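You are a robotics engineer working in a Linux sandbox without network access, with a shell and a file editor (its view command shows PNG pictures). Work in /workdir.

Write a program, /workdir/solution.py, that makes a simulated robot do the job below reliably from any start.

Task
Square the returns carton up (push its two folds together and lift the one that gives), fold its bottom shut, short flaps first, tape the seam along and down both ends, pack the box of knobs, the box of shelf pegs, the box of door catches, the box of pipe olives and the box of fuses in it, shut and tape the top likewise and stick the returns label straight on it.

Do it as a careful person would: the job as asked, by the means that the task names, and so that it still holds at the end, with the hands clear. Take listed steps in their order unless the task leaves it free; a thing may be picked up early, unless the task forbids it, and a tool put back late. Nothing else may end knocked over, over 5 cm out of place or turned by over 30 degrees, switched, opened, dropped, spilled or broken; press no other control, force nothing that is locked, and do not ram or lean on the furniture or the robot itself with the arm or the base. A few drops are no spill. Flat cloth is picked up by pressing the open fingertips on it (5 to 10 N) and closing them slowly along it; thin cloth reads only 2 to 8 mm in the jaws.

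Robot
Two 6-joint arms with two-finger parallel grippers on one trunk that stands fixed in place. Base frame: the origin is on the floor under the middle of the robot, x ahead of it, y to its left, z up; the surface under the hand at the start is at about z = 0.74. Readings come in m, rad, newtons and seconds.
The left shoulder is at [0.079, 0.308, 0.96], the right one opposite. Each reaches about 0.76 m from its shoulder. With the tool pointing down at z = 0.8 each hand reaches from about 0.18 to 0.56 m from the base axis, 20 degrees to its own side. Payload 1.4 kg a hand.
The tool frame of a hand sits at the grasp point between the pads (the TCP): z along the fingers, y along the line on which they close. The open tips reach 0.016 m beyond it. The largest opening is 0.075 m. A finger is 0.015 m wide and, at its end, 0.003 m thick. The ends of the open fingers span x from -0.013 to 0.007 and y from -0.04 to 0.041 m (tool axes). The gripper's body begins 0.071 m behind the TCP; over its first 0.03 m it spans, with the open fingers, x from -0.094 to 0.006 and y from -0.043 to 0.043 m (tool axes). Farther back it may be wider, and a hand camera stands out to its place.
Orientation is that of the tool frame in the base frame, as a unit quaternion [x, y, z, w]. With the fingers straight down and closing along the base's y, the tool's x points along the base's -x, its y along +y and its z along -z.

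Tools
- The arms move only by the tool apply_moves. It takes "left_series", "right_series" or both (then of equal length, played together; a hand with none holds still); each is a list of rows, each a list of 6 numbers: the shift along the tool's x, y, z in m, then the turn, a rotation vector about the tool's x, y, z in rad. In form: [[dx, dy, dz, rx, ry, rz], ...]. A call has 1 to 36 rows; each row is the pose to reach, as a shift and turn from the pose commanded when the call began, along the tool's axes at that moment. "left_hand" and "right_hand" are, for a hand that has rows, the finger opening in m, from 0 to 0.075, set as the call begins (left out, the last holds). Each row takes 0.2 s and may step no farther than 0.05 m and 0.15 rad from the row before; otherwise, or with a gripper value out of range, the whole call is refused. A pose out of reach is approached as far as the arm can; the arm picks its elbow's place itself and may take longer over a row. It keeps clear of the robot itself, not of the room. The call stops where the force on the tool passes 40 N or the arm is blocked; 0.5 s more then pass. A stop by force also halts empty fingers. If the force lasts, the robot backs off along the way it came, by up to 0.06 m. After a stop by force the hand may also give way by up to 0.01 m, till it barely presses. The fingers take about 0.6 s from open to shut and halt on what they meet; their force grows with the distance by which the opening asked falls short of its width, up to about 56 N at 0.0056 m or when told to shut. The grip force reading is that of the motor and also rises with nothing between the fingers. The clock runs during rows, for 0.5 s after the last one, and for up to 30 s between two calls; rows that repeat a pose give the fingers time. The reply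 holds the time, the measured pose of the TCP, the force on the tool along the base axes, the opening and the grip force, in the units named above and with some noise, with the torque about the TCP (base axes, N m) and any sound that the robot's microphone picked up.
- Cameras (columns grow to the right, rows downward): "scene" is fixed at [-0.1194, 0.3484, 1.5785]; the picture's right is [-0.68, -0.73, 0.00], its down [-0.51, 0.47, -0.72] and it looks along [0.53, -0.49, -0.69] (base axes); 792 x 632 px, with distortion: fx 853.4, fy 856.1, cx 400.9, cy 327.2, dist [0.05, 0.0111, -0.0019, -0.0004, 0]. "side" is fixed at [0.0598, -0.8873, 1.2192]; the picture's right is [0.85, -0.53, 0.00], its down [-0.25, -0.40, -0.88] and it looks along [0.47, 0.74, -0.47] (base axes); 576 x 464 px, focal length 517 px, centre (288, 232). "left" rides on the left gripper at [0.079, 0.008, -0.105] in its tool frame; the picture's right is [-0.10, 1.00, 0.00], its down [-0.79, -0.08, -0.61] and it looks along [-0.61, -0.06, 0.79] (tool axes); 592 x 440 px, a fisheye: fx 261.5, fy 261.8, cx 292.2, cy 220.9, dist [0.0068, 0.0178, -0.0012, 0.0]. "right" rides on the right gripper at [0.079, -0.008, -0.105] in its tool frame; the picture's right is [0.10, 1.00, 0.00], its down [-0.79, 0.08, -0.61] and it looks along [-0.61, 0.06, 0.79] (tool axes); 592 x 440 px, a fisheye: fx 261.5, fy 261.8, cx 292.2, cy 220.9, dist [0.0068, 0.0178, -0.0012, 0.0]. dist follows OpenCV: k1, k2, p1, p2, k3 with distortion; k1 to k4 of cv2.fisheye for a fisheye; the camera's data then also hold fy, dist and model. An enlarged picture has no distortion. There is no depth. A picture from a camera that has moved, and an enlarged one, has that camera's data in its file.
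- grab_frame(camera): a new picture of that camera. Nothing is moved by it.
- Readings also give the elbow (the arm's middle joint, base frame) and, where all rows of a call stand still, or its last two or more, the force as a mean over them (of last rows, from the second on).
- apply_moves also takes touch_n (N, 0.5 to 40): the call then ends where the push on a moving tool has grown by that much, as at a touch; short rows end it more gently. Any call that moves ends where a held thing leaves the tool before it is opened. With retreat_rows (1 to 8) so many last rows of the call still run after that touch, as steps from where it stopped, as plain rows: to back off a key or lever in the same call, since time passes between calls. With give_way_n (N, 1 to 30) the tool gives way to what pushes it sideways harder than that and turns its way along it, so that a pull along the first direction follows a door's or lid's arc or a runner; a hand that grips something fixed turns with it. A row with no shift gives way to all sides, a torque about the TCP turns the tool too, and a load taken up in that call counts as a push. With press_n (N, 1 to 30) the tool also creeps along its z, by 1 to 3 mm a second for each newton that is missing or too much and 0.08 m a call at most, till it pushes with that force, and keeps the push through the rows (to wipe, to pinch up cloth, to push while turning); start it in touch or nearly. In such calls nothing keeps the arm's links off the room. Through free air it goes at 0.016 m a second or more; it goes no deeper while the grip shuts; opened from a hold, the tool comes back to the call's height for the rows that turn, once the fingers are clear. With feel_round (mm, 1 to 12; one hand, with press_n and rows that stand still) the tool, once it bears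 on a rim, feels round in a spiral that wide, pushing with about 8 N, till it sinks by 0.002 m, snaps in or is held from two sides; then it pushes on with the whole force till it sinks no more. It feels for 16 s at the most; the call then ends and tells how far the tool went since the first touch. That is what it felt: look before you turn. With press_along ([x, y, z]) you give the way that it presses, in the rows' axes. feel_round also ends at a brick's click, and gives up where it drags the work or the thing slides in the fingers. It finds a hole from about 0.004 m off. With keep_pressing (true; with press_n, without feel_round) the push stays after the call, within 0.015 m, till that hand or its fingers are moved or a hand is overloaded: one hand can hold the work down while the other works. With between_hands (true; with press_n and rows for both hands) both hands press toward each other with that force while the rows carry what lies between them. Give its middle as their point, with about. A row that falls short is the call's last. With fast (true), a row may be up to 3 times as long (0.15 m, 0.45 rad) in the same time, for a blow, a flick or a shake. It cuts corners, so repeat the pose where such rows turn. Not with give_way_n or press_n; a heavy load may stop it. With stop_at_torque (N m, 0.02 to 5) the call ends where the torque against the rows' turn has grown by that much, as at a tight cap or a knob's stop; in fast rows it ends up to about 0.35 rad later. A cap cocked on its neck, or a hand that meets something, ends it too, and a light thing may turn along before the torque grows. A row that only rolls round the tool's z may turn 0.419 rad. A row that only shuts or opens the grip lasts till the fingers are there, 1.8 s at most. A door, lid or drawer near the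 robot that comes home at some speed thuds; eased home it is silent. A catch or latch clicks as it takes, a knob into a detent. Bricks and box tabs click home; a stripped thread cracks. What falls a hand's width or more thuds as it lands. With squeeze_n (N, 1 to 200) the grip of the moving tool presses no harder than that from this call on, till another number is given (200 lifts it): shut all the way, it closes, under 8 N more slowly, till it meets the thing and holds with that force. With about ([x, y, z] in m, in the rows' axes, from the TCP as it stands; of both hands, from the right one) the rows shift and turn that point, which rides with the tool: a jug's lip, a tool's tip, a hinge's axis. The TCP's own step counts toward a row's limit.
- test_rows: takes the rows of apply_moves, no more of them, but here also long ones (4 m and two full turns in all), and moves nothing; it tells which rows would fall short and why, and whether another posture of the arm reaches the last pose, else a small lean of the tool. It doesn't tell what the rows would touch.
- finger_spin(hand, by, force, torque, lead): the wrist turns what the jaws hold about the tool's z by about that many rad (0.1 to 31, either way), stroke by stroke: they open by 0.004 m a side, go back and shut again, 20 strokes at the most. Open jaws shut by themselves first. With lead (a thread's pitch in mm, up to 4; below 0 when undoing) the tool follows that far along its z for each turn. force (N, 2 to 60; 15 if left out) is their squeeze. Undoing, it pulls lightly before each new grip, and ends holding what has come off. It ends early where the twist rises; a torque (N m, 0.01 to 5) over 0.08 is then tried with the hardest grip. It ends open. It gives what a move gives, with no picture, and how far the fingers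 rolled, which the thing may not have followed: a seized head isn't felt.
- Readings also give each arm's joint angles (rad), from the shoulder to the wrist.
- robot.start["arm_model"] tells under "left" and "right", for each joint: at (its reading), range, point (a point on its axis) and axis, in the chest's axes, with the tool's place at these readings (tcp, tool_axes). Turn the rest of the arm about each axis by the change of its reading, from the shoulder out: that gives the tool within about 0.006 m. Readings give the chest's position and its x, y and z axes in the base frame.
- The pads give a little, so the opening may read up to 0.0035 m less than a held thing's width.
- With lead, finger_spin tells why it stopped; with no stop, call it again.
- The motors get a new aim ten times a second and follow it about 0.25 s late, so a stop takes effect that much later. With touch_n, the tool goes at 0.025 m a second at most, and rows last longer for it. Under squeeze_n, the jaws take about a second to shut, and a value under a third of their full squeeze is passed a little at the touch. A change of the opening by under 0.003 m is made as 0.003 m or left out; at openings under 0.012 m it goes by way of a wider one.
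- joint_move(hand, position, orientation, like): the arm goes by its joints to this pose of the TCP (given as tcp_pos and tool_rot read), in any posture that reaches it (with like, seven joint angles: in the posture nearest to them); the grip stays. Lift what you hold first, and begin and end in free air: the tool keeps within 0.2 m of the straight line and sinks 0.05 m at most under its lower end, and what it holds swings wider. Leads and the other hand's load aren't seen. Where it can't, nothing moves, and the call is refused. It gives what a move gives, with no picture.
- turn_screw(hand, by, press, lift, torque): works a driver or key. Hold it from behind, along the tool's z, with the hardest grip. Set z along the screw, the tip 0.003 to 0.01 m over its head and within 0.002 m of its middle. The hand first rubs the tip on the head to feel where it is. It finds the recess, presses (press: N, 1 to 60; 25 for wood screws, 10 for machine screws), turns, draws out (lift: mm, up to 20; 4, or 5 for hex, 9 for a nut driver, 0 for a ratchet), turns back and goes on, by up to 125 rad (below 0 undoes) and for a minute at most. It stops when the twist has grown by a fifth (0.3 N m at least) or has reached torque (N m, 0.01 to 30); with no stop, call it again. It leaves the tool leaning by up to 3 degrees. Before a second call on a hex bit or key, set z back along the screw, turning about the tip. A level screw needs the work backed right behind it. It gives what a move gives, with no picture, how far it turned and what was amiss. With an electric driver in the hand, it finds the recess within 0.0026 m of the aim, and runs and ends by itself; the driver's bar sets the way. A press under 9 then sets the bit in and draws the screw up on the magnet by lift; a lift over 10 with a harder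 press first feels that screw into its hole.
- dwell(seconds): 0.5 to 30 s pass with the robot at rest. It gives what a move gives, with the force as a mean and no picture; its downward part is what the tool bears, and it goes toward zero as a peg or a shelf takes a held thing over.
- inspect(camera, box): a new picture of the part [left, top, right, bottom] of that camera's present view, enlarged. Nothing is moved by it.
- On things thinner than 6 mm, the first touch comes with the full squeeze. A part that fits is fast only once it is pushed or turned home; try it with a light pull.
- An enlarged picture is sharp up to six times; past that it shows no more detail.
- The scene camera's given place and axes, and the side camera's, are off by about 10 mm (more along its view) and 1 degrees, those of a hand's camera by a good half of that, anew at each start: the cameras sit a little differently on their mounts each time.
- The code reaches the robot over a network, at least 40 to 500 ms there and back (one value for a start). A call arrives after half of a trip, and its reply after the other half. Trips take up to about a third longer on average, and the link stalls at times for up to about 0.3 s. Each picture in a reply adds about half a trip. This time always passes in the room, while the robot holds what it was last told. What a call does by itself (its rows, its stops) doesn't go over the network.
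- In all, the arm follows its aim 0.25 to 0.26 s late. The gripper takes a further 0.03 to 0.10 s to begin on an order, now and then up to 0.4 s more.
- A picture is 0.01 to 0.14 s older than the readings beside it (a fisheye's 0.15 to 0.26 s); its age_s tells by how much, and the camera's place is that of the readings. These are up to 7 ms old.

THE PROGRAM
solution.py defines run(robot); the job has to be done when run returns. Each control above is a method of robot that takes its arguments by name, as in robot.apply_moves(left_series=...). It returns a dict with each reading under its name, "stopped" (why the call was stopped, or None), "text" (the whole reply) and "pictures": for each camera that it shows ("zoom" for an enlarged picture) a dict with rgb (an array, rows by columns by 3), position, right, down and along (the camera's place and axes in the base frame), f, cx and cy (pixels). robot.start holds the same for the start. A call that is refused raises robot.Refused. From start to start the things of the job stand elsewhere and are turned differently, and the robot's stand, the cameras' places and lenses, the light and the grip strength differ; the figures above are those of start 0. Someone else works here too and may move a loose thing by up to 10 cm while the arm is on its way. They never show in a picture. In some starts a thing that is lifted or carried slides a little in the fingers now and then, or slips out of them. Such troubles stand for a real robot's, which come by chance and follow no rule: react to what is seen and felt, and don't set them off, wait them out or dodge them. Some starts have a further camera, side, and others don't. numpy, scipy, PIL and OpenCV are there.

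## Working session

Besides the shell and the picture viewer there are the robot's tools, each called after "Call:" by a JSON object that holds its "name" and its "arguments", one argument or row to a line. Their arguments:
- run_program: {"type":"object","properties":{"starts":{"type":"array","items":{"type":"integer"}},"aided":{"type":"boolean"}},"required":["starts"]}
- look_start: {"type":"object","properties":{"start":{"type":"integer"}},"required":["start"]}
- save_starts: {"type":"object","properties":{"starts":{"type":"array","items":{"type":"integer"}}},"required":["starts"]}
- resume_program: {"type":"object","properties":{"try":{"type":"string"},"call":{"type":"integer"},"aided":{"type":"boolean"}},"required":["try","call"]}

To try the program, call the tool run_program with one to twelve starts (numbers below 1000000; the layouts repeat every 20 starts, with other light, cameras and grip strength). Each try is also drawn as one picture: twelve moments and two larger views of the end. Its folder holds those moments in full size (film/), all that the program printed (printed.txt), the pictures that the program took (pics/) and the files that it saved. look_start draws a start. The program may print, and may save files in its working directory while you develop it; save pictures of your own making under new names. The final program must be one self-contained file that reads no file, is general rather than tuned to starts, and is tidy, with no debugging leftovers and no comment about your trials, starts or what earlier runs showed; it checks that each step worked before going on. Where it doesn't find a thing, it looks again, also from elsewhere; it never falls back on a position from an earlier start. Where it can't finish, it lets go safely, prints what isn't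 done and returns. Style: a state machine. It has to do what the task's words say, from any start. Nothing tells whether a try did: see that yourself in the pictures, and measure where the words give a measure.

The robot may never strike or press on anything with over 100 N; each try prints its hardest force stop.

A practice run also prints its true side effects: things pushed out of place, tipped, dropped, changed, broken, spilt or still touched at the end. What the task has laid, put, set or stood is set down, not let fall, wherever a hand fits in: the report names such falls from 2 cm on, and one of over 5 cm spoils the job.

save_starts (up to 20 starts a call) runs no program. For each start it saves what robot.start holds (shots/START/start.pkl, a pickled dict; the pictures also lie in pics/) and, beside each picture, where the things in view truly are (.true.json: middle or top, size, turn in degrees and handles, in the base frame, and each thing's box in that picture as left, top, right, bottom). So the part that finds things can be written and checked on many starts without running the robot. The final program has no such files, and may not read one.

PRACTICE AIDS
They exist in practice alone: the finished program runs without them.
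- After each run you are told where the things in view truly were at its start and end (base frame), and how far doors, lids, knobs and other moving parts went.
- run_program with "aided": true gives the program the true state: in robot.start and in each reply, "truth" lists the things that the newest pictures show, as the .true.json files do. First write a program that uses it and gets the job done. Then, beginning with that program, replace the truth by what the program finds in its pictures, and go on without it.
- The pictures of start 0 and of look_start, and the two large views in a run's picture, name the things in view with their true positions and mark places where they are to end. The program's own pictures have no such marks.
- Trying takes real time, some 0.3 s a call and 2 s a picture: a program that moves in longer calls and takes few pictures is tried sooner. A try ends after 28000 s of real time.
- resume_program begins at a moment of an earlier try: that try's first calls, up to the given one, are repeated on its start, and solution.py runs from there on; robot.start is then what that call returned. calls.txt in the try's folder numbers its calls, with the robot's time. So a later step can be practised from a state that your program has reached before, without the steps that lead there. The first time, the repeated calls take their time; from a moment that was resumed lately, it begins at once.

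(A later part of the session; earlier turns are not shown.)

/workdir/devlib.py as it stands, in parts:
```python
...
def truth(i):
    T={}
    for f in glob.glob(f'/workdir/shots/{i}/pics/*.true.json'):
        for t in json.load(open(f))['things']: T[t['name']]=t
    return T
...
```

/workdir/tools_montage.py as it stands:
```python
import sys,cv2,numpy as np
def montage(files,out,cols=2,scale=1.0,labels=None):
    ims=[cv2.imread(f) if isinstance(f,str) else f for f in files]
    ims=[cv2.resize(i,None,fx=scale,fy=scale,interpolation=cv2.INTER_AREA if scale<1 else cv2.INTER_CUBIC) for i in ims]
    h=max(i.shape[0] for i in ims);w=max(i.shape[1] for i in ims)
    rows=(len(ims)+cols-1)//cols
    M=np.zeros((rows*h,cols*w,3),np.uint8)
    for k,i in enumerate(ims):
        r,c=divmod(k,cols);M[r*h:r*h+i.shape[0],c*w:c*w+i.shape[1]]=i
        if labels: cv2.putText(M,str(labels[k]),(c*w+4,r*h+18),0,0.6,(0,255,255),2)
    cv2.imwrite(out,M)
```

```bash
cd /workdir && for f in exp/lib1.py exp/lib2.py exp/lib3.py exp/lib4.py exp/e17.py exp/e21.py exp/e22.py exp/e24.py exp/e26.py exp/e29.py exp/e30.py exp/e31.py; do echo "#### $f"; cat $f; done
```

```text
#### exp/lib1.py
def square(A,o,yaw):
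    u=heading(yaw); v=np.cross(Z,u)
    def lean(k,out,x): return axes(u*math.sin(rad(k))+v*out-Z*math.cos(rad(k)),x=x)
    def poses(a,F,shift=0,down=None,off=0):
        D=o+(0.12+shift)*u+Z*0.0036; Af=D-0.24*u
        C=D+0.17*(u*math.cos(rad(a))+Z*math.sin(rad(a)))
        R=lean(np.interp(a,[2,20,45,90,120],[-2,-2,10,32,38]),0.1,-v)
        d=unit(Af-C) if down is None else -u*math.cos(rad(down))-Z*math.sin(rad(down))
        deep=np.interp(a,[2,14,45,100],[0.006,0.012,0.02,0.028]);p=C-R[:,1]*(0.003+0.2*deep+off)+R[:,2]*deep
        L=tip(Af-(0.004+off)*u+Z*np.interp(a,[45,70],[0.003,0.012]),lean(np.interp(a,[14,100],[25,45]),0.2,-v))
        return A.loaded('left',L,-d@u*F*u-Z*np.interp(a,[30,60],[3,0]),TIP),A.loaded('right',tip(p,R),d*F,TIP)
    def go(P,**k): return A.move({'left':[p[0] for p in P],'right':[p[1] for p in P]},**k)
    L,R=poses(2,0,off=0.014)
    A.travel('left',shifted(L,0.035*Z),0);A.travel('right',shifted(R,0.03*Z),0)
    go([(L,shifted(R,-0.008*Z))],speed=0.05)
    go([poses(2,3)],speed=0.05);go([poses(2,16)],speed=0.06,turn=0.3)
    def Fa(a): return min(16,0.5/(0.1*math.sin(rad(min(a,65)))))
    def sh(a): return np.interp(a,[70,105],[0,0.03])
    def dn(a): return None if a<60 else a/2.4+np.interp(a,[60,105],[0,25])
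    last=2
    for a in (45,105):
        go([poses(b,Fa(b),sh(b),dn(b)) for b in np.linspace(last,a,24)[1:]],speed=0.05);last=a
        snap(A,f'arc {a}','side')
    A.move({'left':[shifted(A.now['left'],-0.02*u+0.02*Z),shifted(A.now['left'],-0.13*u+0.13*Z)]},speed=0.1)
    A.move({'right':[poses(b,6,0.03,75)[1] for b in range(105,138,4)]},speed=0.05,hold=20)
    snap(A,'overbent','side')
    A.move({'right':[poses(b,np.interp(b,[90,136],[0,6]),0.03,75)[1] for b in range(137,86,-4)]},speed=0.05)
    A.move({'right':shifted(A.aim['right'],0.04*Z+0.03*u)},speed=0.05)
    snap(A,'free','side'); A.robot.dwell(seconds=2); snap(A,'later','scene')
def true_frame(A):
    c=A.truth['returns carton'];u=heading(rad(c['yaw']));w=A.truth.get('returns carton left wall') or A.truth['returns carton right wall'];a=rad(w['now'])
    return pose(vec(*c['centre'])+0.085*(u*math.cos(a)+Z*math.sin(a)),rot(Z,rad(c['yaw'])))
#### exp/lib2.py
def arc(C,side,angles,way=1,r=0.06,along=0.0):
    return [at(C.flap(1,side,rad(a)),(along,-0.004*way,r)) for a in angles]
def bent(C,sides,a):
    D=C.copy()
    for s in sides: D.flaps[1,s]=rad(a)
    return D
def fingers_for(A,h,C,side,sides,angles,way,**k):
    P=arc(C,side,angles,way,**k);scenes=[bent(C,sides,way*max(0,way*a+8)).blocks() for a in angles]
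    push=way*C.wall(side)[:3,1];out=[]
    for c in [(rad(y),rad(l),rad(r)) for y in range(-180,180,20) for l in range(10,61,10) for r in range(-180,180,30)]:
        R=aimed(*c);r=[];T=[tip(p,R) for p in P]
        if reach(h,T+[T[0]@pose((0,0,-0.05)),shifted(T[0],-0.025*push)@pose((0,0,-0.05))])<0.06: continue
        for i,p in enumerate(P):
            A.room.things['carton']=scenes[i];r.append(A.rate(h,[T[i]],touching=('carton',),other=None,width=0))
        out.append((min(r),0.004*min(R[:,2]@push,0.5),c,balls_of(h,np.array([inverse(h,t)[0] for t in T]),0)))
    A.room.things['carton']=C.blocks()
    return sorted(out,key=lambda o:-min(o[0],0.015)-o[1])[:150]
def fold_pair(A,C,sides,angles=(0,45,90,120),way=1,**k):
    L,R=(fingers_for(A,h,C,sides[h],sides.values(),angles,way,**k.get(h,{})) for h in HANDS)
    (l,r),s=best([(l,r) for l in L[::2] for r in R[::2]],lambda c:min(0.015,c[0][0],c[1][0],off_balls(*c[0][3],*c[1][3]).min()-0.01)+c[0][1]+c[1][1])
    note('==',np.degrees(l[2]).round(),np.degrees(r[2]).round(),l[0],r[0],s)
    R={'left':aimed(*l[2]),'right':aimed(*r[2])}
    def go(a,b,F=1.5,speed=0.06,**o):
        S=np.linspace(a,b,2+int(abs(b-a)/5))
        return A.move({h:[A.loaded(h,tip(p,R[h]),way*F*C.flap(1,sides[h],rad(s))[:3,1],TIP) for s,p in zip(S,arc(C,sides[h],S,way,**k.get(h,{})))] for h in HANDS},speed=speed,**o)
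    def start(a):
        T={h:tip(arc(C,sides[h],[a],way,**k.get(h,{}))[0],R[h]) for h in HANDS}
        for h in ('right','left'): A.travel(h,T[h]@pose((0,0,-0.05)),0)
        A.move(T,speed=0.1)
    def angle():
        r=np.mean([k.get(h,{}).get('r',0.06) for h in HANDS])
        P=np.mean([at(inv(C.flap(1,sides[h],0))@A.now[h],TIP) for h in HANDS],0)
        return deg(math.atan2(P[1],P[2])+math.atan(0.004/r)),math.hypot(P[1],P[2])
    def push(to,F=5,step=15):
        a=last=angle()[0]
        for i in range(14):
            b=min(to,a+step)
            go(max(a,min(last,b)),b,F,speed=0.08);a,r=angle();last=b
            note(f'   push to {b:.0f} F={F:.1f} -> {a:.0f} r={r:.3f}')
            if a>to-4: break
            F=np.clip(F+0.7*14*rad(b-a),0,12)
        return F
    return start,go,push
def pinch_pose(C,side,a,g,k,along=0.0,back=0.0,end=1):
    z=vec(math.sin(g),0,-math.cos(g))
    return C.flap(end,side,rad(a))@pose(vec(along,0,FLAP[side%2]-0.012)-back*z,axes(z,y=k*Y))
def plan_bend(A,C,side,angles,hands=HANDS,other=True):
    half=(WIDTH,LENGTH)[side%2]/2-0.02
    def sc(c):
        h,g,k,al=c;r=[]
        T=[pinch_pose(C,side,a,g,k,al) for a in angles];B=[pinch_pose(C,side,a,g,k,al,0.05) for a in (angles[0],0.6*angles[-1])]
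        if reach(h,T+B)<0.12: return reach(h,T+B)-1
        for a,t in zip(angles,T):
            b=bent(C,[side],a).blocks();A.room.things['flap']=[b.pop(3*side+1)]
            A.room.things['carton']=b;r.append(A.rate(h,[t],width=0.02,other=other,gripping=('flap',)))
        return min(min(r),0.02)-0.002*abs(g)-0.03*abs(al)
    c,s=best([(h,rad(g),k,al) for h in hands for g in range(-90,91,10) for k in(1,-1) for al in (0,-half/2,half/2,-np.sign(g)*half)],sc)
    note('== bend',side,c[0],round(deg(c[1])),c[2:],round(s,3));A.room.things['carton']=C.blocks();A.room.things.pop('flap',0)
    return c
def bend(A,C,side,angles,c,down=4,M=0.3,cam='side',rest=0):
    h,g,k,al=c;a0=deg(C.flaps[1,side])
    A.travel(h,pinch_pose(C,side,a0,g,k,al,0.045),0.05)
    A.move({h:pinch_pose(C,side,a0,g,k,al)},speed=0.08)
    A.grip(h,0,3,squeeze_n=40)
    last=a0
    for a in angles:
        way=np.sign(a-last);axis=-C.flap(1,side)[:3,0]
        A.move({h:[A.loaded(h,pinch_pose(C,side,b,g,k,al),-Z*down,twist=axis*way*M) for b in np.linspace(last,a,2+int(abs(a-last)/5))[1:]]},speed=0.05,turn=0.45);snap(A,f'bent {a}',cam);last=a
    A.move({h:pinch_pose(C,side,rest,g,k,al)},grip={h:0.06},speed=0.05)
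    A.move({h:pinch_pose(C,side,rest,g,k,al,0.05)},speed=0.1);snap(A,'let go',cam)
    C.flaps[1,side]=rad(rest);A.room.things['carton']=C.blocks()
HOME={'left':pose((0.3,0.3,0.98),aimed(0,0.3)),'right':pose((0.28,-0.52,0.98),aimed(-0.7,0.3))}
def retrue(A,C):
    if A.robot.__class__.__name__!='Mock':
        D=true_carton(A);C.T,C.corner=D.T,D.corner
    A.room.things['carton']=C.blocks()
def corners_of(C):
    return np.array([at(T,h*(i,j,k)) for T,h in C.blocks() for i in(-1,1) for j in (-1,1) for k in (-1,1)])
def stand_up(A,C,to,yaw,cam='side',lo=28,hi=70):
    far=-corners_of(C.copy(np.eye(4)))[:,2].min()
    E=vec(0,-0.087,-far);yaw0=yaw_of(C.T[:3,0]);E0=at(C.T,E);E0[2]=TABLE
    E1=vec(*to,TABLE)-0.087*heading(yaw+math.pi/2)
    def K(t):
        s=np.interp(t,[lo,hi],[0,1]);R=rot(Z,yaw0+s*wrap(yaw-yaw0))@rot(X,rad(90-t))
        return pose(E0+s*(E1-E0)-R@E+Z*np.interp(s,[0,0.2,0.8,1],[0,0.015,0.015,0]),R)
    def H(c,t,back=0):
        R=pinch_pose(C.copy(K(np.clip(t,lo,hi))),1,0,*c[1:])[:3,:3]
        return pose(pinch_pose(C.copy(K(t)),1,0,*c[1:])[:3,3]-back*R[:,2],R)
    checks=[(0,0.05),(0,0),(lo,0),((lo+hi)/2,0),(hi,0),(90,0),(90,0.04)]
    def sc(c):
        T=[H(c,*k) for k in checks];r=[]
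        if reach(c[0],T)<0.08: return reach(c[0],T)-1
        for k,t in zip(checks,T):
            b=C.copy(K(k[0])).blocks();del b[4];A.room.things['carton']=b;r.append(A.rate(c[0],[t],other=None,width=0.04))
        return min(min(r),0.02)-0.004*abs(c[1])-0.05*abs(c[3])
    c,s=best([(h,rad(g),k,al) for h in HANDS for g in range(-60,61,10) for k in (1,-1) for al in(0,-0.03,0.03)],sc);note('== stand',c[0],deg(c[1]),c[2:],s)
    h=c[0];A.room.things['carton']=C.blocks()
    A.travel(h,H(c,0,0.05),0.06)
    A.move({h:H(c,0)},speed=0.08)
    A.move({h:H(c,3)},grip={h:0.022},speed=0.03)
    A.move({h:[H(c,t) for t in np.linspace(3,lo,6)]},grip={h:0},squeeze_n=10,speed=0.06);snap(A,'lifted',cam)
    A.grip(h,0,2,squeeze_n=40)
    A.load[h]=(1.1,at(inv(H(c,lo)),K(lo)[:3,3]))
    A.move({h:[A.loaded(h,H(c,t)) for t in np.linspace(lo,hi,11)[1:-1]]},speed=0.1,turn=0.5);snap(A,'over',cam)
    A.load[h]=(0,vec(0,0,0))
    A.move({h:H(c,hi)},speed=0.04);snap(A,'down',cam)
    A.move({h:[H(c,t) for t in np.linspace(hi,90,6)]},grip={h:0.024},speed=0.06);snap(A,'laid',cam)
    A.move({h:H(c,90,0.04)},grip={h:0.06},speed=0.06);snap(A,'stood',cam)
    C.T=K(90);A.room.things['carton']=C.blocks();return h
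#### exp/lib3.py
def take_gun(A,G0,g):
    T=G0@g
    A.travel('right',shifted(T,0.07*Z),OPEN);A.move({'right':T},speed=0.1);A.settle({'right':T})
    A.grip('right',0,4,squeeze_n=200)
    A.load['right']=(4.0,at(inv(g),(-0.14,0.045,0)))
    A.held['right']=np.column_stack([at(inv(g),GUN_BALLS[:,:3]),GUN_BALLS[:,3]]);A.room.things.pop('gun',0)
    A.move({'right':A.loaded('right',shifted(T,0.06*Z))},speed=0.1)
TOP=0.0505+0.0036
def seam(C,s,off=0):
    """roller centre and outward normal at path length s; 0 = start edge"""
    e=LENGTH/2+BOARD/2;q=0.02
    if s<0: a,p=0,vec(e,0,TOP+s)
    elif s<q: a,p=s/q*90,vec(e,0,TOP)
    elif s<q+2*e: a,p=90,vec(e-(s-q),0,TOP)
    elif s<2*q+2*e: a,p=90+(s-q-2*e)/q*90,vec(-e,0,TOP)
    else: a,p=180,vec(-e,0,TOP-(s-2*q-2*e))
    n=vec(math.cos(rad(a)),0,math.sin(rad(a)))
    return at(C.T,p+n*(ROLLER+off)),C.T[:3,:3]@n
END=0.04+LENGTH+BOARD
def hold_pose(C,x,lean,roll,h=0,y=0,k=1):
    R=C.T[:3,:3]@axes(vec(math.sin(lean),0,-math.cos(lean)),y=k*Y)
    return tip(at(C.T,(x,y,TOP+h)),R)
def gun_in_hand(A,g):
    A.load['right']=(4.0,at(inv(g),(-0.14,0.045,0)))
    A.held['right']=np.column_stack([at(inv(g),GUN_BALLS[:,:3]),GUN_BALLS[:,3]]);A.room.things.pop('gun',0)
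def plan_hold(A,C,others,F=14,xs=(-0.06,-0.03,0,0.03,0.06),y=0.07):
    O=balls_of('right',np.array([inverse('right',T)[0] for T in others]),0.02,A.held['right'])
    def sc(c):
        T=tip(at(C.T,(c[0],y,TOP)),aimed(*c[1:]));U=shifted(T,0.04*Z)
        if reach('left',[T,U])<0.08: return -1
        Ld=A.loaded('left',T,-F*Z,TIP)
        if reach('left',[Ld])<0.03 or gap(Ld,T)[0]>0.095: return -1
        P=balls_of('left',inverse('left',T)[0],0)
        return min(0.03,A.rate('left',[T],touching=('carton',),other=None,width=0),off_balls(np.repeat(P[0],len(others),0),P[1],O[0],O[1]).min() if 0 else min(off_balls(P[0],P[1],o[None],O[1])[0] for o in O[0]))-0.05*gap(Ld,T)[0]+0.05*c[0]
    c,s=best([(x,rad(a),rad(l),rad(r)) for x in xs for a in range(-160,1,20) for l in range(10,51,10) for r in range(-180,180,30)],sc)
    note('== side hold',c[0],np.degrees(c[1:]).round(),s)
    return tip(at(C.T,(c[0],y,TOP)),aimed(*c[1:]))
#### exp/lib4.py
def lay_gun(A,G,g):
    T=G@g
    A.travel('right',shifted(T,0.05*Z),margin=0.015)
    A.move({'right':A.loaded('right',shifted(T,0.012*Z))},speed=0.08);A.load['right']=(0,vec(0,0,0))
    A.move({'right':shifted(T,-0.002*Z)},speed=0.04);A.grip('right',0.06,3);A.held['right']=NO_BALLS
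    A.move({'right':shifted(T,0.08*Z)},speed=0.12)
    A.room.things['gun']=[block(G@pose((-0.14,0.05,0)),0.31,0.125,0.058)]
def squeeze_plan(A,C,paths,F):
    """paths: list of (centre, axis) of the squeeze line"""
    R={}
    for h,s in (('left',-1),('right',1)):
        def sc(c):
            Rr=aimed(*c);T=[tip(p+s*a*0.122,Rr) for p,a in paths]
            O=[shifted(T[0],s*paths[0][1]*0.025),shifted(T[-1],s*paths[-1][1]*0.025)]
            if reach(h,T+O)<0.1: return -1
            if reach(h,[A.loaded(h,t,-s*a*F,TIP) for t,(p,a) in zip(T,paths)])<0.05: return -1
            r=[]
            for t,(p,a) in zip(T,paths):
                A.room.things['carton']=[block(pose(p,axes(Z,x=a)),0.2436,0.3,0.3)]
                r.append(A.rate(h,[t],touching=('carton',),other=None,width=0))
            return min(min(r),0.012)+0.01*(-s*Rr[:,2]@paths[0][1])
        c,v=best([(rad(y),rad(l),rad(r)) for y in range(-180,180,15) for l in range(20,81,10) for r in range(-180,180,30)],sc)
        note('== squeeze',h,np.degrees(c).round(),v);R[h]=aimed(*c)
    A.room.things['carton']=C.blocks()
    def at_(p,a,F=0,off=0): return {h:A.loaded(h,tip(p+s*a*(0.122+off),R[h]),-s*a*F+Z*(0.55 if F>2 else 0),TIP) for h,s in (('left',-1),('right',1))}
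    return at_
#### exp/e17.py
def run(robot):
    A=resume(robot,'017',18); start5(A)
    C=Carton(pose((0.431,-0.187,0.827),rot(Z,rad(-89))@rot(X,rad(90))),rad(86))
    A.room.things['carton']=C.blocks()
    A.travel('right',HOME['right'])
    h=stand_up(A,C,(0.42,-0.2),rad(-60));retrue(A,C)
    A.travel(h,HOME[h])
    c=plan_bend(A,C,0,(0,25,45));bend(A,C,0,(12,25,45),c,rest=30);retrue(A,C)
    c=plan_bend(A,C,2,(0,25,45));bend(A,C,2,(45,),c,rest=30);retrue(A,C)
    A.travel(c[0],HOME[c[0]]);snap(A,'end','scene')
#### exp/e21.py
def run(robot):
    A=resume(robot,'025',79); start5(A);A.resync('right')
    C=Carton(pose((0.395,-0.197,0.876),rot(Z,rad(-52))),rad(85));C=bent(C,SHORT,20)
    A.room.things['carton']=C.blocks()
    start,go,push=fold_pair(A,C,{'right':0,'left':2},(10,45,90,130),left=dict(r=0.065),right=dict(r=0.065))
    go(50,140,4,speed=0.1);go(140,146,7);robot.dwell(seconds=1.5);snap(A,f'146','side')
    go(140,50,0,speed=0.1);snap(A,'back','scene')
    C=Carton(pose((0.391,-0.190,0.876),rot(Z,rad(-52))),rad(88));retrue(A,C);C=bent(C,SHORT,88)
    A.room.things['carton']=C.blocks()
    A.travel('right',HOME['right']);A.travel('left',HOME['left'])
    for s in (1,3):
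        c=plan_bend(A,C,s,(0,35,68));bend(A,C,s,(30,70),c,rest=42,down=5,M=0.45);retrue(A,C);A.travel(c[0],HOME[c[0]])
    start,go,push=fold_pair(A,C,{'right':3,'left':1},(25,45,65,90),left=dict(r=0.068),right=dict(r=0.068))
    start(25)
    go(25,65,4);snap(A,'55','side')
    go(65,90,5);snap(A,'90','side')
    go(90,90,8);snap(A,'90 hard','side');robot.dwell(seconds=2)
    go(90,30,0);snap(A,'back','side');robot.dwell(seconds=1);snap(A,'later','scene')
#### exp/e22.py
def run(robot):
    A=resume(robot,'029',124); G0=start5(A)
    C=Carton(pose((0.401,-0.185,0.876),rot(Z,rad(-52))),rad(88));C=bent(bent(C,SHORT,90),LONG,52)
    A.room.things['carton']=C.blocks()
    A.travel('left',HOME['left'])
    g=shifted(handle_grip(-0.19,rad(22)),-0.002*Z);RP=inv(g)[:3,3];d=-C.T[:3,0]
    take_gun(A,G0,g);snap(A,'gun','right');note(A.truth.get('red tape gun'))
    x0=-0.03
    c,s=best([(rad(l),k) for l in range(10,41,5) for k in(1,-1)],lambda c:min(A.rate('left',[hold_pose(C,x0,c[0],0,h,k=c[1])],width=OPEN,gripping=('carton',),other=None) for h in(0,0.07)))
    note('== hold',c,s)
    def L(h=0,F=0): return A.loaded('left',hold_pose(C,x0,c[0],0,h,k=c[1]),-F*Z,TIP)
    A.travel('left',L(0.07),OPEN)
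    A.move({'left':[L(0.045,2),L(0.02,10),L(0,18)]},speed=0.05);snap(A,'held','side')
    C=bent(C,LONG,90);A.room.things['carton']=C.blocks()
    def G(s,t,F=0,off=0):
        p,n=seam(C,s,off);return A.loaded('right',gun_at_work(p,d,rad(t))@g,-F*n,RP)
    for s,t in((-0.055,120),(-0.055,110),(-0.055,100),(0,100),(0.02,95),(0.05,90)):
        T=gun_at_work(seam(C,s)[0],d,rad(t))@g
        note('==',s,t,round(inverse('right',T)[1],2),round(A.rate('right',[T],touching=('carton',)),3))
    def show(l,s):
        zoom_at(A,'side',seam(C,s)[0],0.25,l);note('roller',(at(inv(C.T)@A.now['right'],RP)*1000).round(),A.truth.get('red tape gun')); 
    T=gun_at_work(seam(C,-0.06,0.03)[0],d,rad(110))@g
    A.travel('right',T);A.settle({'right':T});show('before',-0.03)
    A.move({'right':G(-0.06,110,5)},speed=0.05,hold=4);show('pressed',-0.03)
    A.move({'right':G(-0.02,110,5)},speed=0.04);show('up',-0.03)
    A.move({'right':G(0.0,110,4)},speed=0.04);show('up',-0.03)
    A.move({'right':[G(0.01,105,5),G(0.02,100,6),G(0.05,95,6)]},speed=0.04);show('over',0);snap(A,'along','scene')
#### exp/e24.py
def run(robot):
    A=resume(robot,'034',150); G0=start5(A)
    C=Carton(pose((0.407,-0.181,0.876),rot(Z,rad(-52))),rad(88));C=bent(bent(C,SHORT,90),LONG,90)
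    A.room.things['carton']=C.blocks()
    g=shifted(handle_grip(-0.19,rad(22)),-0.002*Z);RP=inv(g)[:3,3];d=-C.T[:3,0];gun_in_hand(A,g)
    def L(h=0,F=0): return A.loaded('left',hold_pose(C,-0.03,rad(35),0,h),-F*Z,TIP)
    def N(x,z,t): return gun_at_work(at(C.T,(x,0,z)),d,rad(t))@g
    def P(x,z,t,Fx=0,Fz=0): return A.loaded('right',N(x,z,t),d*Fx-Z*Fz,RP)
    def where(): p=at(inv(C.T)@A.now['right'],RP);note('roller',(p*1000).round());return p
    def show(l,x,cam='side',s=0.2):
        zoom_at(A,cam,at(C.T,(x,0,0.05)),s,l);where()
    for z in (0.062,0.066,0.07,0.074):
        A.move({'right':P(0.124,z,100,3)},speed=0.03)
        if where()[0]<0.117: break
    show('edge',0.12)
    A.move({'right':P(0.105,0.06,95,2,4)},speed=0.03);show('on',0.12)
    A.move({'right':P(0.075,0.06,85,2,8)},speed=0.03);show('on',0.1)
    H=plan_hold(A,C,[N(*k) for k in((0.07,0.06,85),(0.0,0.06,55),(-0.12,0.06,35),(-0.135,0,30),(-0.135,0,70))])
    A.move({'left':[L(0,0),L(0.05)]},speed=0.1);show('left off',0.1)
    A.travel('left',shifted(H,0.035*Z),0,margin=0.012);A.move({'left':[H,A.loaded('left',H,-14*Z,TIP)]},speed=0.08)
    A.move({'right':[P(0.03,0.06,70,2,7),P(-0.02,0.06,55,2,7)]},speed=0.05);show('mid',0.02,s=0.3)
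    A.move({'right':[P(-0.06,0.06,45,2,6),P(-0.105,0.06,35,2,6)]},speed=0.05);show('end',-0.08,'scene',0.3)
#### exp/e26.py
def run(robot):
    A=resume(robot,'038',171); G0=start5(A)
    C=Carton(pose((0.407,-0.183,0.876),rot(Z,rad(-52))),rad(88));C=bent(bent(C,SHORT,90),LONG,90)
    A.room.things['carton']=C.blocks()
    g=shifted(handle_grip(-0.19,rad(22)),-0.002*Z);RP=inv(g)[:3,3];d=-C.T[:3,0];gun_in_hand(A,g)
    def N(x,z,t,y=0.009): return gun_at_work(at(C.T,(x,y,z)),d,rad(t))@g
    def P(x,z,t,Fx=0,Fz=0): return A.loaded('right',N(x,z,t),d*Fx-Z*Fz,RP)
    def where(): p=at(inv(C.T)@A.now['right'],RP);note('roller',(p*1000).round());return p
    def show(l):
        snap(A,l,'left');where()
    def cut(): return 'snap' in str(A.reply.get('heard',''))or'cut' in str(A.reply.get('heard',''))
    x=where()[0]
    A.move({'right':P(x,-0.003,25,-5)},speed=0.03);x=where()[0]
    for t,z,F in ((45,0,4),(55,0,5),(65,0,6),(75,0,6),(75,-0.008,9)):
        A.move({'right':P(x,z,t,-F)},speed=0.05,turn=0.4);x=where()[0]
        if t>60: show('tilt')
        if cut(): return show('cut')
    A.move({'right':[P(x,0,75),P(-0.18,0,60),P(-0.19,0.06,60)]},speed=0.05);show('off')
    for z in (0.08,0.1,0.12,0.15):
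        A.move({'right':P(-0.19,z,60)},speed=0.05);where()
        if cut(): return show('cut')
#### exp/e29.py
def run(robot):
    A=resume(robot,'040',185); G0=start5(A)
    C=Carton(pose((0.411,-0.188,0.876),rot(Z,rad(-48))),rad(90));C=bent(bent(C,SHORT,90),LONG,90)
    A.room.things['carton']=C.blocks()
    a=C.T[:3,0];y=C.T[:3,1];p=at(C.T,(0,-0.033,-0.032))
    a1=heading(rad(-62));y1=np.cross(Z,a1);end=vec(0.40,-0.15,TABLE+0.086)+0.033*y1
    up=[p+h*Z+d*y for h,d in ((0.025,0.015),(0.045,0.035),(0.068,0.05))]
    corner=end-0.12*y1;corner[2]=TABLE;r=math.hypot(0.12,0.086)
    arc_=[corner+(r-0.008)*(Z*math.cos(rad(t))+y1*math.sin(rad(t))) for t in (-12,0,12,24,36,46,54)]
    over=arc_[0].copy();over[2]=up[-1][2]
    S=squeeze_plan(A,C,[(p,a),(up[-1],a),(over,a1),(arc_[-1],a1)],9)
    for h,T in S(p,a,0,0.025).items(): A.travel(h,T,0)
    A.settle(S(p,a,0,0.025))
    def go(P,**k): A.move({h:[q[h] for q in P] for h in HANDS},**k)
    A.move(S(p,a),speed=0.05);A.move(S(p,a,9),speed=0.05)
    go([S(q,a,9) for q in up],speed=0.04);snap(A,'lifted','side')
    go([S(up[-1]+(over-up[-1])*s,unit(a+(a1-a)*s),9) for s in (0.33,0.66,1)],speed=0.06);snap(A,'carried','side')
    go([S(q,a1,9) for q in arc_[:3]],speed=0.04);snap(A,'rolling','side')
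    go([S(q,a1,9) for q in arc_[3:]],speed=0.04);snap(A,'rolled','side')
    A.move(S(arc_[-1],a1,0,0.02),speed=0.05);snap(A,'free','scene')
#### exp/e30.py
def run(robot):
    A=resume(robot,'040',185); G0=start5(A)
    C=Carton(pose((0.411,-0.188,0.876),rot(Z,rad(-48))),rad(90));C=bent(bent(C,SHORT,90),LONG,90)
    A.room.things['carton']=C.blocks()
    zoom_at(A,'scene',(0.72,-0.3,0.85),0.3,'card')
    Lb=pose((0.53,0.105,0.815),rot(Z,0))
    A.room.things['feeder']=[block(pose((0.556,0.105,0.777)),0.106,0.12,0.074)]
    def H(c,x,z=0): return tip(at(Lb,(x,0,z)),axes(X*math.cos(c[0])-Z*math.sin(c[0]),y=c[1]*Z))
    c,s=best([(rad(p),k) for p in (10,15,20,25) for k in(1,-1)],lambda c:min(0.01,A.rate('left',[H(c,-0.04),H(c,-0.09),H(c,-0.06,0.08)],touching=('feeder',),width=0.03))-0.01*c[0]);note('== label',c,s)
    A.travel('left',H(c,-0.085),0.03,margin=0.012);A.settle({'left':H(c,-0.085)});snap(A,'before','left')
    A.move({'left':H(c,-0.04)},speed=0.05);A.settle({'left':H(c,-0.04)});snap(A,'in','left');zoom_at(A,'scene',Lb[:3,3],0.2,'in')
    A.grip('left',0,3,squeeze_n=30);snap(A,'shut','left')
    for x,z in ((-0.045,0.02),(-0.055,0.045),(-0.07,0.08),(-0.08,0.14)):
        A.move({'left':H(c,x,z)},speed=0.04);snap(A,'peel','left');note(A.truth.get('returns label'))
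    zoom_at(A,'scene',Lb[:3,3]+0.1*Z,0.3,'up');zoom_at(A,'side',Lb[:3,3]+0.12*Z,0.3,'up')
#### exp/e31.py
def run(robot):
    A=resume(robot,'043',205); G0=start5(A)
    C=Carton(pose((0.414,-0.189,0.876),rot(Z,rad(-48))),rad(90));C=bent(bent(C,SHORT,90),LONG,90)
    A.room.things['carton']=C.blocks()
    y=0.04
    def H(x,z,p): return C.T@tip(vec(x,y,0.053+z),axes(X*math.cos(rad(p))-Z*math.sin(rad(p)),y=Z))
    def show(l): zoom_at(A,'scene',at(C.T,(0,y,0.06)),0.22,l);note(A.truth.get('returns label'))
    def F(c,x,z=0,f=0,dy=0): return A.loaded('right',tip(at(C.T,(x,y+dy,0.053+z)),aimed(*c)),-f*Z,TIP)
    A.travel('left',H(-0.035,0.08,10));A.settle({'left':H(-0.035,0.08,10)})
    c,s=best([(rad(a),rad(l),rad(r)) for a in range(-60,140,20) for l in range(10,51,10) for r in range(-180,180,30)],
        lambda c:min(0.015,A.rate('right',[F(c,0.03),F(c,0.03,0.04)],touching=('carton',),other=H(-0.04,0.005,30),width=0),A.rate('right',[F(c,-0.05)],touching=('carton',),other=None,width=0))-0.01*c[1]);note('== press',np.degrees(c),s)
    A.move({'left':H(-0.035,0.04,10)},speed=0.04);show('touch')
    A.move({'left':H(-0.038,0.022,18)},speed=0.04);show('lower')
    A.move({'left':H(-0.04,0.006,30)},speed=0.04);show('low')
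    A.travel('right',F(c,0.03,0.04),0,margin=0.015);A.move({'right':[F(c,0.03),F(c,0.03,0,6)]},speed=0.05);show('pressed')
    A.grip('left',0.012,3);show('open')
    A.move({'left':H(-0.085,0.012,25)},speed=0.03);show('out')
    A.move({'left':H(-0.14,0.08,20)},speed=0.1);show('away')
    A.move({'right':[F(c,0.03,0,3),F(c,-0.05,0,3)]},speed=0.04);show('wiped')
    A.move({'right':[F(c,-0.05),F(c,-0.05,0.08)]},speed=0.1);show('done');snap(A,'','right')
```

```bash
cd /workdir && cat mock.py mk.sh tr.sh m.py devlib.py; cat tmp/c1.py; nproc; free -g
```

```text
"""Kinematic stand-in for dry runs: python3 mock.py START [run call]"""
import sys,copy,importlib.util,numpy as np
from devlib import *
spec=importlib.util.spec_from_file_location('sol','/workdir/solution.py');S=importlib.util.module_from_spec(spec);spec.loader.exec_module(S)
class Refused(Exception): pass
class Mock:
    Refused=Refused
    def __init__(s,i):
        s.start=start(i);s.start['truth']=list(truth(i).values());s._n=0;s.t=0
        s.T={h:S.pose(s.start[h+'_tcp_pos'],S.Rotation.from_quat(s.start[h+'_tool_rot']).as_matrix()) for h in S.HANDS}
        s.w={h:0.075 for h in S.HANDS};s.log=[];s.worst=9
    def reply(s,**k):
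        r={'stopped':None,'text':'','time_s':s.t,'pictures':{},'truth':s.start['truth']}
        for h in S.HANDS:
            q=S.inverse(h,s.T[h])[0];g=S.SIDE[h]
            r.update({h+'_tcp_pos':s.T[h][:3,3].tolist(),h+'_tool_rot':S.Rotation.from_matrix(s.T[h][:3,:3]).as_quat().tolist(),h+'_force':[0,0,0],h+'_ft_torque':[0,0,0],h+'_gripper_width':s.w[h],h+'_gripper_force':0,h+'_joint angles':[g*q[0],q[1],0,q[2],q[3],g*q[4]+np.pi/2,g*q[5]]})
        r.update(k);return r
    def apply_moves(s,**k):
        s._n+=1;T0=dict(s.T);n=max(len(k.get(h+'_series',[])) for h in S.HANDS);assert 0<n<=36
        for h in S.HANDS:
            if h+'_hand' in k: s.w[h]=k[h+'_hand'];assert 0<=s.w[h]<=0.075
        bad={}
        for i in range(n):
            for h in S.HANDS:
                if h+'_series' not in k: continue
                r=k[h+'_series'][i];T=T0[h]@S.pose(r[:3],S.rot(np.array(r[3:])))
                d,a=S.gap(T,s.T[h]);f=3 if k.get('fast') else 1;assert d<=0.05*f and a<=0.15*f,(d,a)
                q,m=S.inverse(h,T)
                if m<0.03 and (h not in bad or m<bad[h][0]): bad[h]=(round(m,2),i,q.round(2))
                s.T[h]=T
            s.log.append((s._n,dict(s.T),dict(s.w)))
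        if bad: print('!!!!!! REACH call',s._n,bad)
        s.t+=0.2*n+0.7
        return s.reply()
    def joint_move(s,hand,position,orientation,like=None):
        s._n+=1;s.t+=1;s.T[hand]=S.pose(position,S.Rotation.from_quat(orientation).as_matrix());return s.reply()
    def dwell(s,seconds): s._n+=1;s.t+=seconds;return s.reply()
    def grab_frame(s,camera): s._n+=1;return s.reply(pictures={camera:s.start['pictures'][camera]})
    def inspect(s,camera,box): s._n+=1;return s.reply(pictures={'zoom':s.start['pictures'][camera]})
if __name__=='__main__':
    import os;os.makedirs('/workdir/tmp/mock',exist_ok=True);os.chdir('/workdir/tmp/mock');os.system('rm -f trace.txt log.pkl')
    m=Mock(int(sys.argv[1]));S.run(m);print('sim time',m.t,'calls',m._n)
#!/bin/bash
# usage: mk.sh exp.py   -> solution.py = library + dev helpers + experiment
cd /workdir; cat src/[a-y]_*.py src/dev.py "$@" > solution.py && python3 -m py_compile solution.py
#!/bin/bash
# tr.sh [run] [tail lines] : dev trace of a run
d=$(ls -dt /workdir/runs/${1}* | head -1); tail -n ${2:-40} $d/trace.txt | cut -c1-${3:-210}
#!/usr/bin/env python3
# m.py [-r run] [-s scale] [-c cols] picnumbers... -> tmp/a.png
import sys,glob,argparse
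sys.path.insert(0,'/workdir')
from tools_montage import *
ap=argparse.ArgumentParser();ap.add_argument('-r',default=None);ap.add_argument('-s',type=float,default=0.6);ap.add_argument('-c',type=int,default=3);ap.add_argument('-o',default='a');ap.add_argument('-k',default='');ap.add_argument('-l',type=int,default=0);ap.add_argument('n',nargs='*')
a=ap.parse_args()
run=sorted(glob.glob(f'/workdir/runs/{a.r or ""}*'))[-1]
fs=sorted(glob.glob(run+'/pics/*.png'),key=lambda f:int(f.split('/')[-1].split('_')[0]))
if a.n: fs=[f for n in a.n for f in fs if int(f.split('/')[-1].split('_')[0])==int(n)]
else: fs=[f for f in fs if not f.split('/')[-1].startswith('000')]
fs=[f for f in fs if a.k in f.split('/')[-1]]
if a.l: fs=fs[-a.l:]
montage(fs,f'/workdir/tmp/{a.o}.png',a.c,a.s,[f.split('/')[-1][:-4] for f in fs]);print(run,len(fs))
import numpy as np, cv2, pickle, json, glob, os
from tools_montage import montage
def load_pic(path):
    c=json.load(open(path[:-4]+'.json')); c={k:(np.array(v) if isinstance(v,list) else v) for k,v in c.items()}
    c['rgb']=cv2.imread(path)[:,:,::-1].copy(); return c
def start(i): return pickle.load(open(f'/workdir/shots/{i}/start.pkl','rb'))
def truth(i):
    T={}
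    for f in glob.glob(f'/workdir/shots/{i}/pics/*.true.json'):
        for t in json.load(open(f))['things']: T[t['name']]=t
    return T
def project(c,P):
    P=np.asarray(P,float); d=P-c['position']
    x=d@c['right'];y=d@c['down'];z=d@c['along']
    m=c.get('model');k=c.get('dist')
    if m=='fisheye':
        r=np.hypot(x,y)+1e-12;t=np.arctan2(r,z);t2=t*t
        td=t*(1+t2*(k[0]+t2*(k[1]+t2*(k[2]+t2*k[3]))));a=x/r*td;b=y/r*td
    else:
        z=np.maximum(z,1e-3);a=x/z;b=y/z
        if m=='radial':
            r2=a*a+b*b;s=1+r2*(k[0]+r2*(k[1]+r2*k[4]))
            a,b=a*s+2*k[2]*a*b+k[3]*(r2+2*a*a),b*s+k[2]*(r2+2*b*b)+2*k[3]*a*b
    return np.stack([c['cx']+c['f']*a,c['cy']+c.get('fy',c['f'])*b],-1)
def ortho(c,z,x0,x1,y0,y1,res=0.001):
    xs=np.arange(x1,x0,-res);ys=np.arange(y1,y0,-res)
    X,Y=np.meshgrid(xs,ys,indexing='ij')
    uv=project(c,np.stack([X,Y,np.full_like(X,z)],-1)).astype(np.float32)
    return cv2.remap(c['rgb'],uv[...,0],uv[...,1],cv2.INTER_CUBIC)
def grid(im,x1,y1,res,step=0.1):
    im=im.copy();h,w=im.shape[:2]
    for k in range(-200,200):
        v=k*step;r=int(round((x1-v)/res));cc=int(round((y1-v)/res))
        if 0<=r<h: im[r,::3]=(0,255,255);cv2.putText(im,f'{v:.2f}',(0,r),0,0.35,(0,255,255))
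        if 0<=cc<w: im[::3,cc]=(0,255,255);cv2.putText(im,f'{v:.2f}',(cc,10),0,0.35,(0,255,255))
    return im
import sys;sys.path.insert(0,'/workdir')
import devlib as D, pickle, glob, time
exec(''.join(open(f).read() for f in sorted(glob.glob('/workdir/src/[a-f]_*.py'))))
np.set_printoptions(suppress=True,linewidth=200,precision=3)
def recs(f):
    out=[];f=open(f,'rb')
    while True:
        try: out.append(pickle.load(f))
        except EOFError: return out
def flat(t):
    R=rot(Z,rad(t['yaw']))@rot(X,rad(90));a=rad(2)
    return Carton(pose(vec(*t['centre'][:2],0.7436)+R@heading(a)*0.085,R),a)
def kraft(v,C):
    P=np.concatenate([at(T,np.random.default_rng(0).uniform(-0.7,0.7,(30,3))*h*(1,0,1)) for T,h in C.blocks()])
    uv=v.project(P);ok=v.inside(uv)&~v.hidden(P,C.blocks(),0.006)
    if ok.sum()<5: return None
    k=np.median(v.read(uv[ok]),0)
    return lambda i,o: 0.1+0.9*np.exp(-0.5*(((i-k)/(0.4,0.06,0.09))**2).sum(-1))
def fitcam(v,C,sig,tool=None):
    # nudge about the point tool
    pv=v.given[:3,3] if tool is None else tool
    def cam(x): return pose(pv+x[:3],rot(x[3:]))@pose(-pv)@v.given
    x=np.zeros(6);cov=np.diag(sig**2)
    for it,st in enumerate((60,12,1)):
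        v.T=cam(x);O=Outline(v,C)
        if len(O.uv)<30: return None
        lk=kraft(v,C)
        if lk is None: return None
        P=O.points(C.blocks())
        J=np.column_stack([((v.project(P,cam(x+1e-5*e))-O.uv)*O.normal).sum(1)/1e-5 for e in np.eye(6)])
        reach=3*np.sqrt(((J@cov)*J).sum(1))*(1,0.4,0.1)[it]
        pl,w=O.steps(v,reach,lk)
        d,H,met=consensus(J,pl,w,np.hypot(0.6,0.0008*O.scale),-x,cov,st)
        x=x+d
    v.T=cam(x)
    return x,H,met,O
def draw(v,C,met=None):
    O=Outline(v,C);im=v.rgb.copy()
    for i,p in enumerate(O.uv): cv2.circle(im,tuple((p*16).astype(int)),14,(0,255,0),-1,cv2.LINE_AA,4)
    return im
def screen(r,own):
    B=[]
    for h in HANDS:
        m,rr=balls_of(h,joints_of(h,r[h+'_joint angles']),r[h+'_gripper_width']);b=np.column_stack([m[0],rr])
        B.append(np.delete(b,[16,17,18],0) if h==own else b)
    return np.vstack(B)
if __name__=='__main__':
  out={}
  for s in (5,25,2,47):
    C=flat(D.truth(s%20)['returns carton']);ims=[];res=[]
    for r in recs(f'/workdir/runs/045_start{s}/cal.pkl'):
        h=r['hand'];v=View(r['pic'],h);v.screen=screen(r['reply'],h);t=time.time()
        tool=pose(r['reply'][h+'_tcp_pos'],Rotation.from_quat(r['reply'][h+'_tool_rot']).as_matrix())
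        f=fitcam(v,C,vec(*[0.01]*3,*[0.05]*3),tool[:3,3])
        if f is None: continue
        x,H,met,O=f;sd=np.sqrt(np.diag(np.linalg.inv(H+np.eye(6)*1e-3)))
        if s==5: print(h,len(met),round((met>0.3).mean(),2),(x[:3]*1000).round(1),np.degrees(x[3:]).round(1),(sd[:3]*1000).round(1),np.degrees(sd[3:]).round(1),round(time.time()-t,2))
        res.append(dict(h=h,q=joints_of(h,r['reply'][h+'_joint angles']),tool=tool,given=v.given,T=v.T,x=x,H=H,n=len(met),frac=(met>0.3).mean(),F=r['reply'][h+'_force']))
        ims.append(draw(v,C))
    out[s]=res
    if s==5: cv2.imwrite('/workdir/tmp/a.png',np.vstack([np.hstack(ims[i:i+3]) for i in (0,30)])[:,:,::-1])
  pickle.dump(out,open('/workdir/tmp/cal_fits.pkl','wb'))
2
               total        used        free      shared  buff/cache   available
Mem:               3           0           3           0           0           3
Swap:              0           0           0
```

View /workdir/start0/pics/000_scene.png

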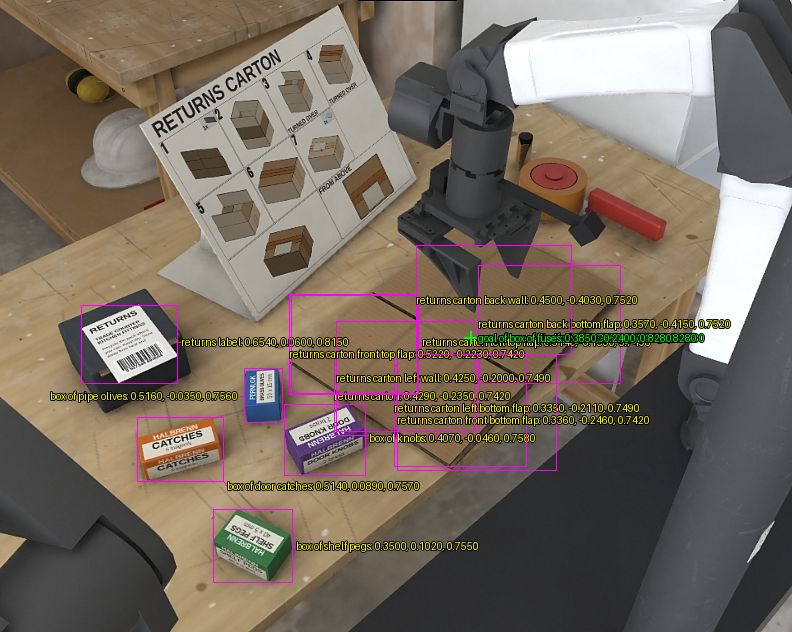

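```bash
cd /workdir && cat tmp/lay.py | head -50; python3 tmp/lay.py; ls -t tmp/*.png | head -3; python3 - <<'E'
from devlib import *
T=truth(5)
for k,v in T.items(): print(k,{a:b for a,b in v.items() if a not in('name','box')})
E
```

```text
import sys; sys.path.insert(0,'/workdir')
from devlib import *
col={'box of knobs':(160,60,200),'box of shelf pegs':(0,200,0),'box of door catches':(255,140,0),'box of pipe olives':(0,120,255),'box of fuses':(255,255,0),'returns label':(255,255,255)}
ims=[];res=0.0031
def px(p): return (int((0.38-p[1])/res),int((0.85-p[0])/res))
for i in range(20):
    s=start(i);T=truth(i)
    im=ortho(s['pictures']['scene'],0.74,0.1,0.85,-0.83,0.38,res)
    im=(im*0.75).astype(np.uint8)
    def rect(c,yaw,a0,a1,b,k):
        u=np.array([np.cos(np.radians(yaw)),np.sin(np.radians(yaw))]);v=np.array([-u[1],u[0]]);c=np.array(c[:2])
        cv2.polylines(im,[np.array([px(c+u*a+v*bb) for a,bb in((a0,-b),(a1,-b),(a1,b),(a0,b))])],True,k,1,cv2.LINE_AA)
    for n,k in col.items():
        if n in T: t=T[n];rect(t['centre'],t['yaw'],-t['size'][0]/2,t['size'][0]/2,t['size'][1]/2,k)
    c=T['returns carton'];rect(c['centre'],c['yaw'],-0.12,0.29,0.1375,(255,0,0))
    im=grid(im,0.85,0.38,res,0.2);cv2.putText(im,str(i),(350,235),0,0.7,(255,255,0),2);ims.append(im)
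cv2.imwrite('/workdir/tmp/a.png',np.vstack([np.hstack(ims[r*4:r*4+4]) for r in range(5)])[:,:,::-1])
tmp/a.png
tmp/c.png
tmp/b.png
returns carton {'centre': [0.425, -0.195, 0.742], 'size': [0.24, 0.101, 0.004], 'yaw': -90.0, 'tilt': 0, 'foot_top_z': [0.74, 0.743]}
box of knobs {'centre': [0.269, 0.078, 0.758], 'size': [0.085, 0.045, 0.036], 'yaw': -95.0, 'tilt': 0, 'foot_top_z': [0.74, 0.776]}
returns carton inside {'top': [0.38, -0.195, 0.828], 'size': [0.228, 0.158], 'yaw': -90.0}
box of shelf pegs {'centre': [0.381, 0.075, 0.755], 'size': [0.07, 0.045, 0.03], 'yaw': -163.0, 'tilt': 0, 'foot_top_z': [0.74, 0.77]}
box of door catches {'centre': [0.388, 0.18, 0.757], 'size': [0.09, 0.04, 0.034], 'yaw': 10.0, 'tilt': 0, 'foot_top_z': [0.74, 0.774]}
box of pipe olives {'centre': [0.635, -0.014, 0.756], 'size': [0.06, 0.042, 0.032], 'yaw': 130.0, 'tilt': 0, 'foot_top_z': [0.74, 0.772]}
box of fuses {'centre': [0.55, -0.007, 0.754], 'size': [0.065, 0.04, 0.028], 'yaw': 2.0, 'tilt': 0, 'foot_top_z': [0.74, 0.768]}
returns label {'centre': [0.53, 0.105, 0.815], 'size': [0.076, 0.114, 0.0], 'yaw': -90.0, 'tilt': 0, 'foot_top_z': [0.814, 0.816]}
returns carton left bottom flap {'centre': [0.335, -0.16, 0.749], 'handles': [[0.3, -0.187, 0.75]], 'moves': 'turns', 'axis': [0.0, -1.0, 0.03], 'pivot': [0.378, -0.16, 0.749], 'now': 0.0, 'shut_open': [90.0, 0.0]}
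returns carton front bottom flap {'centre': [0.331, -0.195, 0.742], 'handles': [[0.296, -0.156, 0.742]], 'moves': 'turns', 'axis': [0.0, 1.0, 0.0], 'pivot': [0.374, -0.195, 0.742], 'now': 0.0, 'shut_open': [90.0, 0.0]}
returns carton left wall {'centre': [0.425, -0.16, 0.749], 'moves': 'turns', 'axis': [-1.0, 0.0, 0.0], 'pivot': [0.425, -0.245, 0.75], 'now': 2.0, 'shut_open': [90.0, 0.0]}
returns carton back bottom flap {'centre': [0.331, -0.365, 0.752], 'handles': [[0.296, -0.404, 0.752]], 'moves': 'turns', 'axis': [0.0, -1.0, 0.0], 'pivot': [0.374, -0.365, 0.752], 'now': 0.0, 'shut_open': [90.0, 0.0]}
returns carton right bottom flap {'centre': [0.335, -0.4, 0.745], 'handles': [[0.3, -0.373, 0.744]], 'moves': 'turns', 'axis': [0.0, 1.0, -0.03], 'pivot': [0.378, -0.4, 0.745], 'now': -0.0, 'shut_open': [90.0, 0.0]}
returns carton back wall {'centre': [0.425, -0.365, 0.752], 'moves': 'turns', 'axis': [-1.0, 0.0, 0.0], 'pivot': [0.425, -0.485, 0.75], 'now': 178.0, 'shut_open': [90.0, 0.0]}
returns carton left top flap {'centre': [0.515, -0.16, 0.749], 'handles': [[0.55, -0.16, 0.749]], 'moves': 'turns', 'axis': [0.0, 1.0, -0.03], 'pivot': [0.472, -0.16, 0.749], 'now': 0.0, 'shut_open': [90.0, 0.0]}
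returns carton front top flap {'centre': [0.519, -0.195, 0.742], 'handles': [[0.554, -0.195, 0.742]], 'moves': 'turns', 'axis': [0.0, -1.0, 0.0], 'pivot': [0.476, -0.195, 0.742], 'now': 0.0, 'shut_open': [90.0, 0.0]}
```

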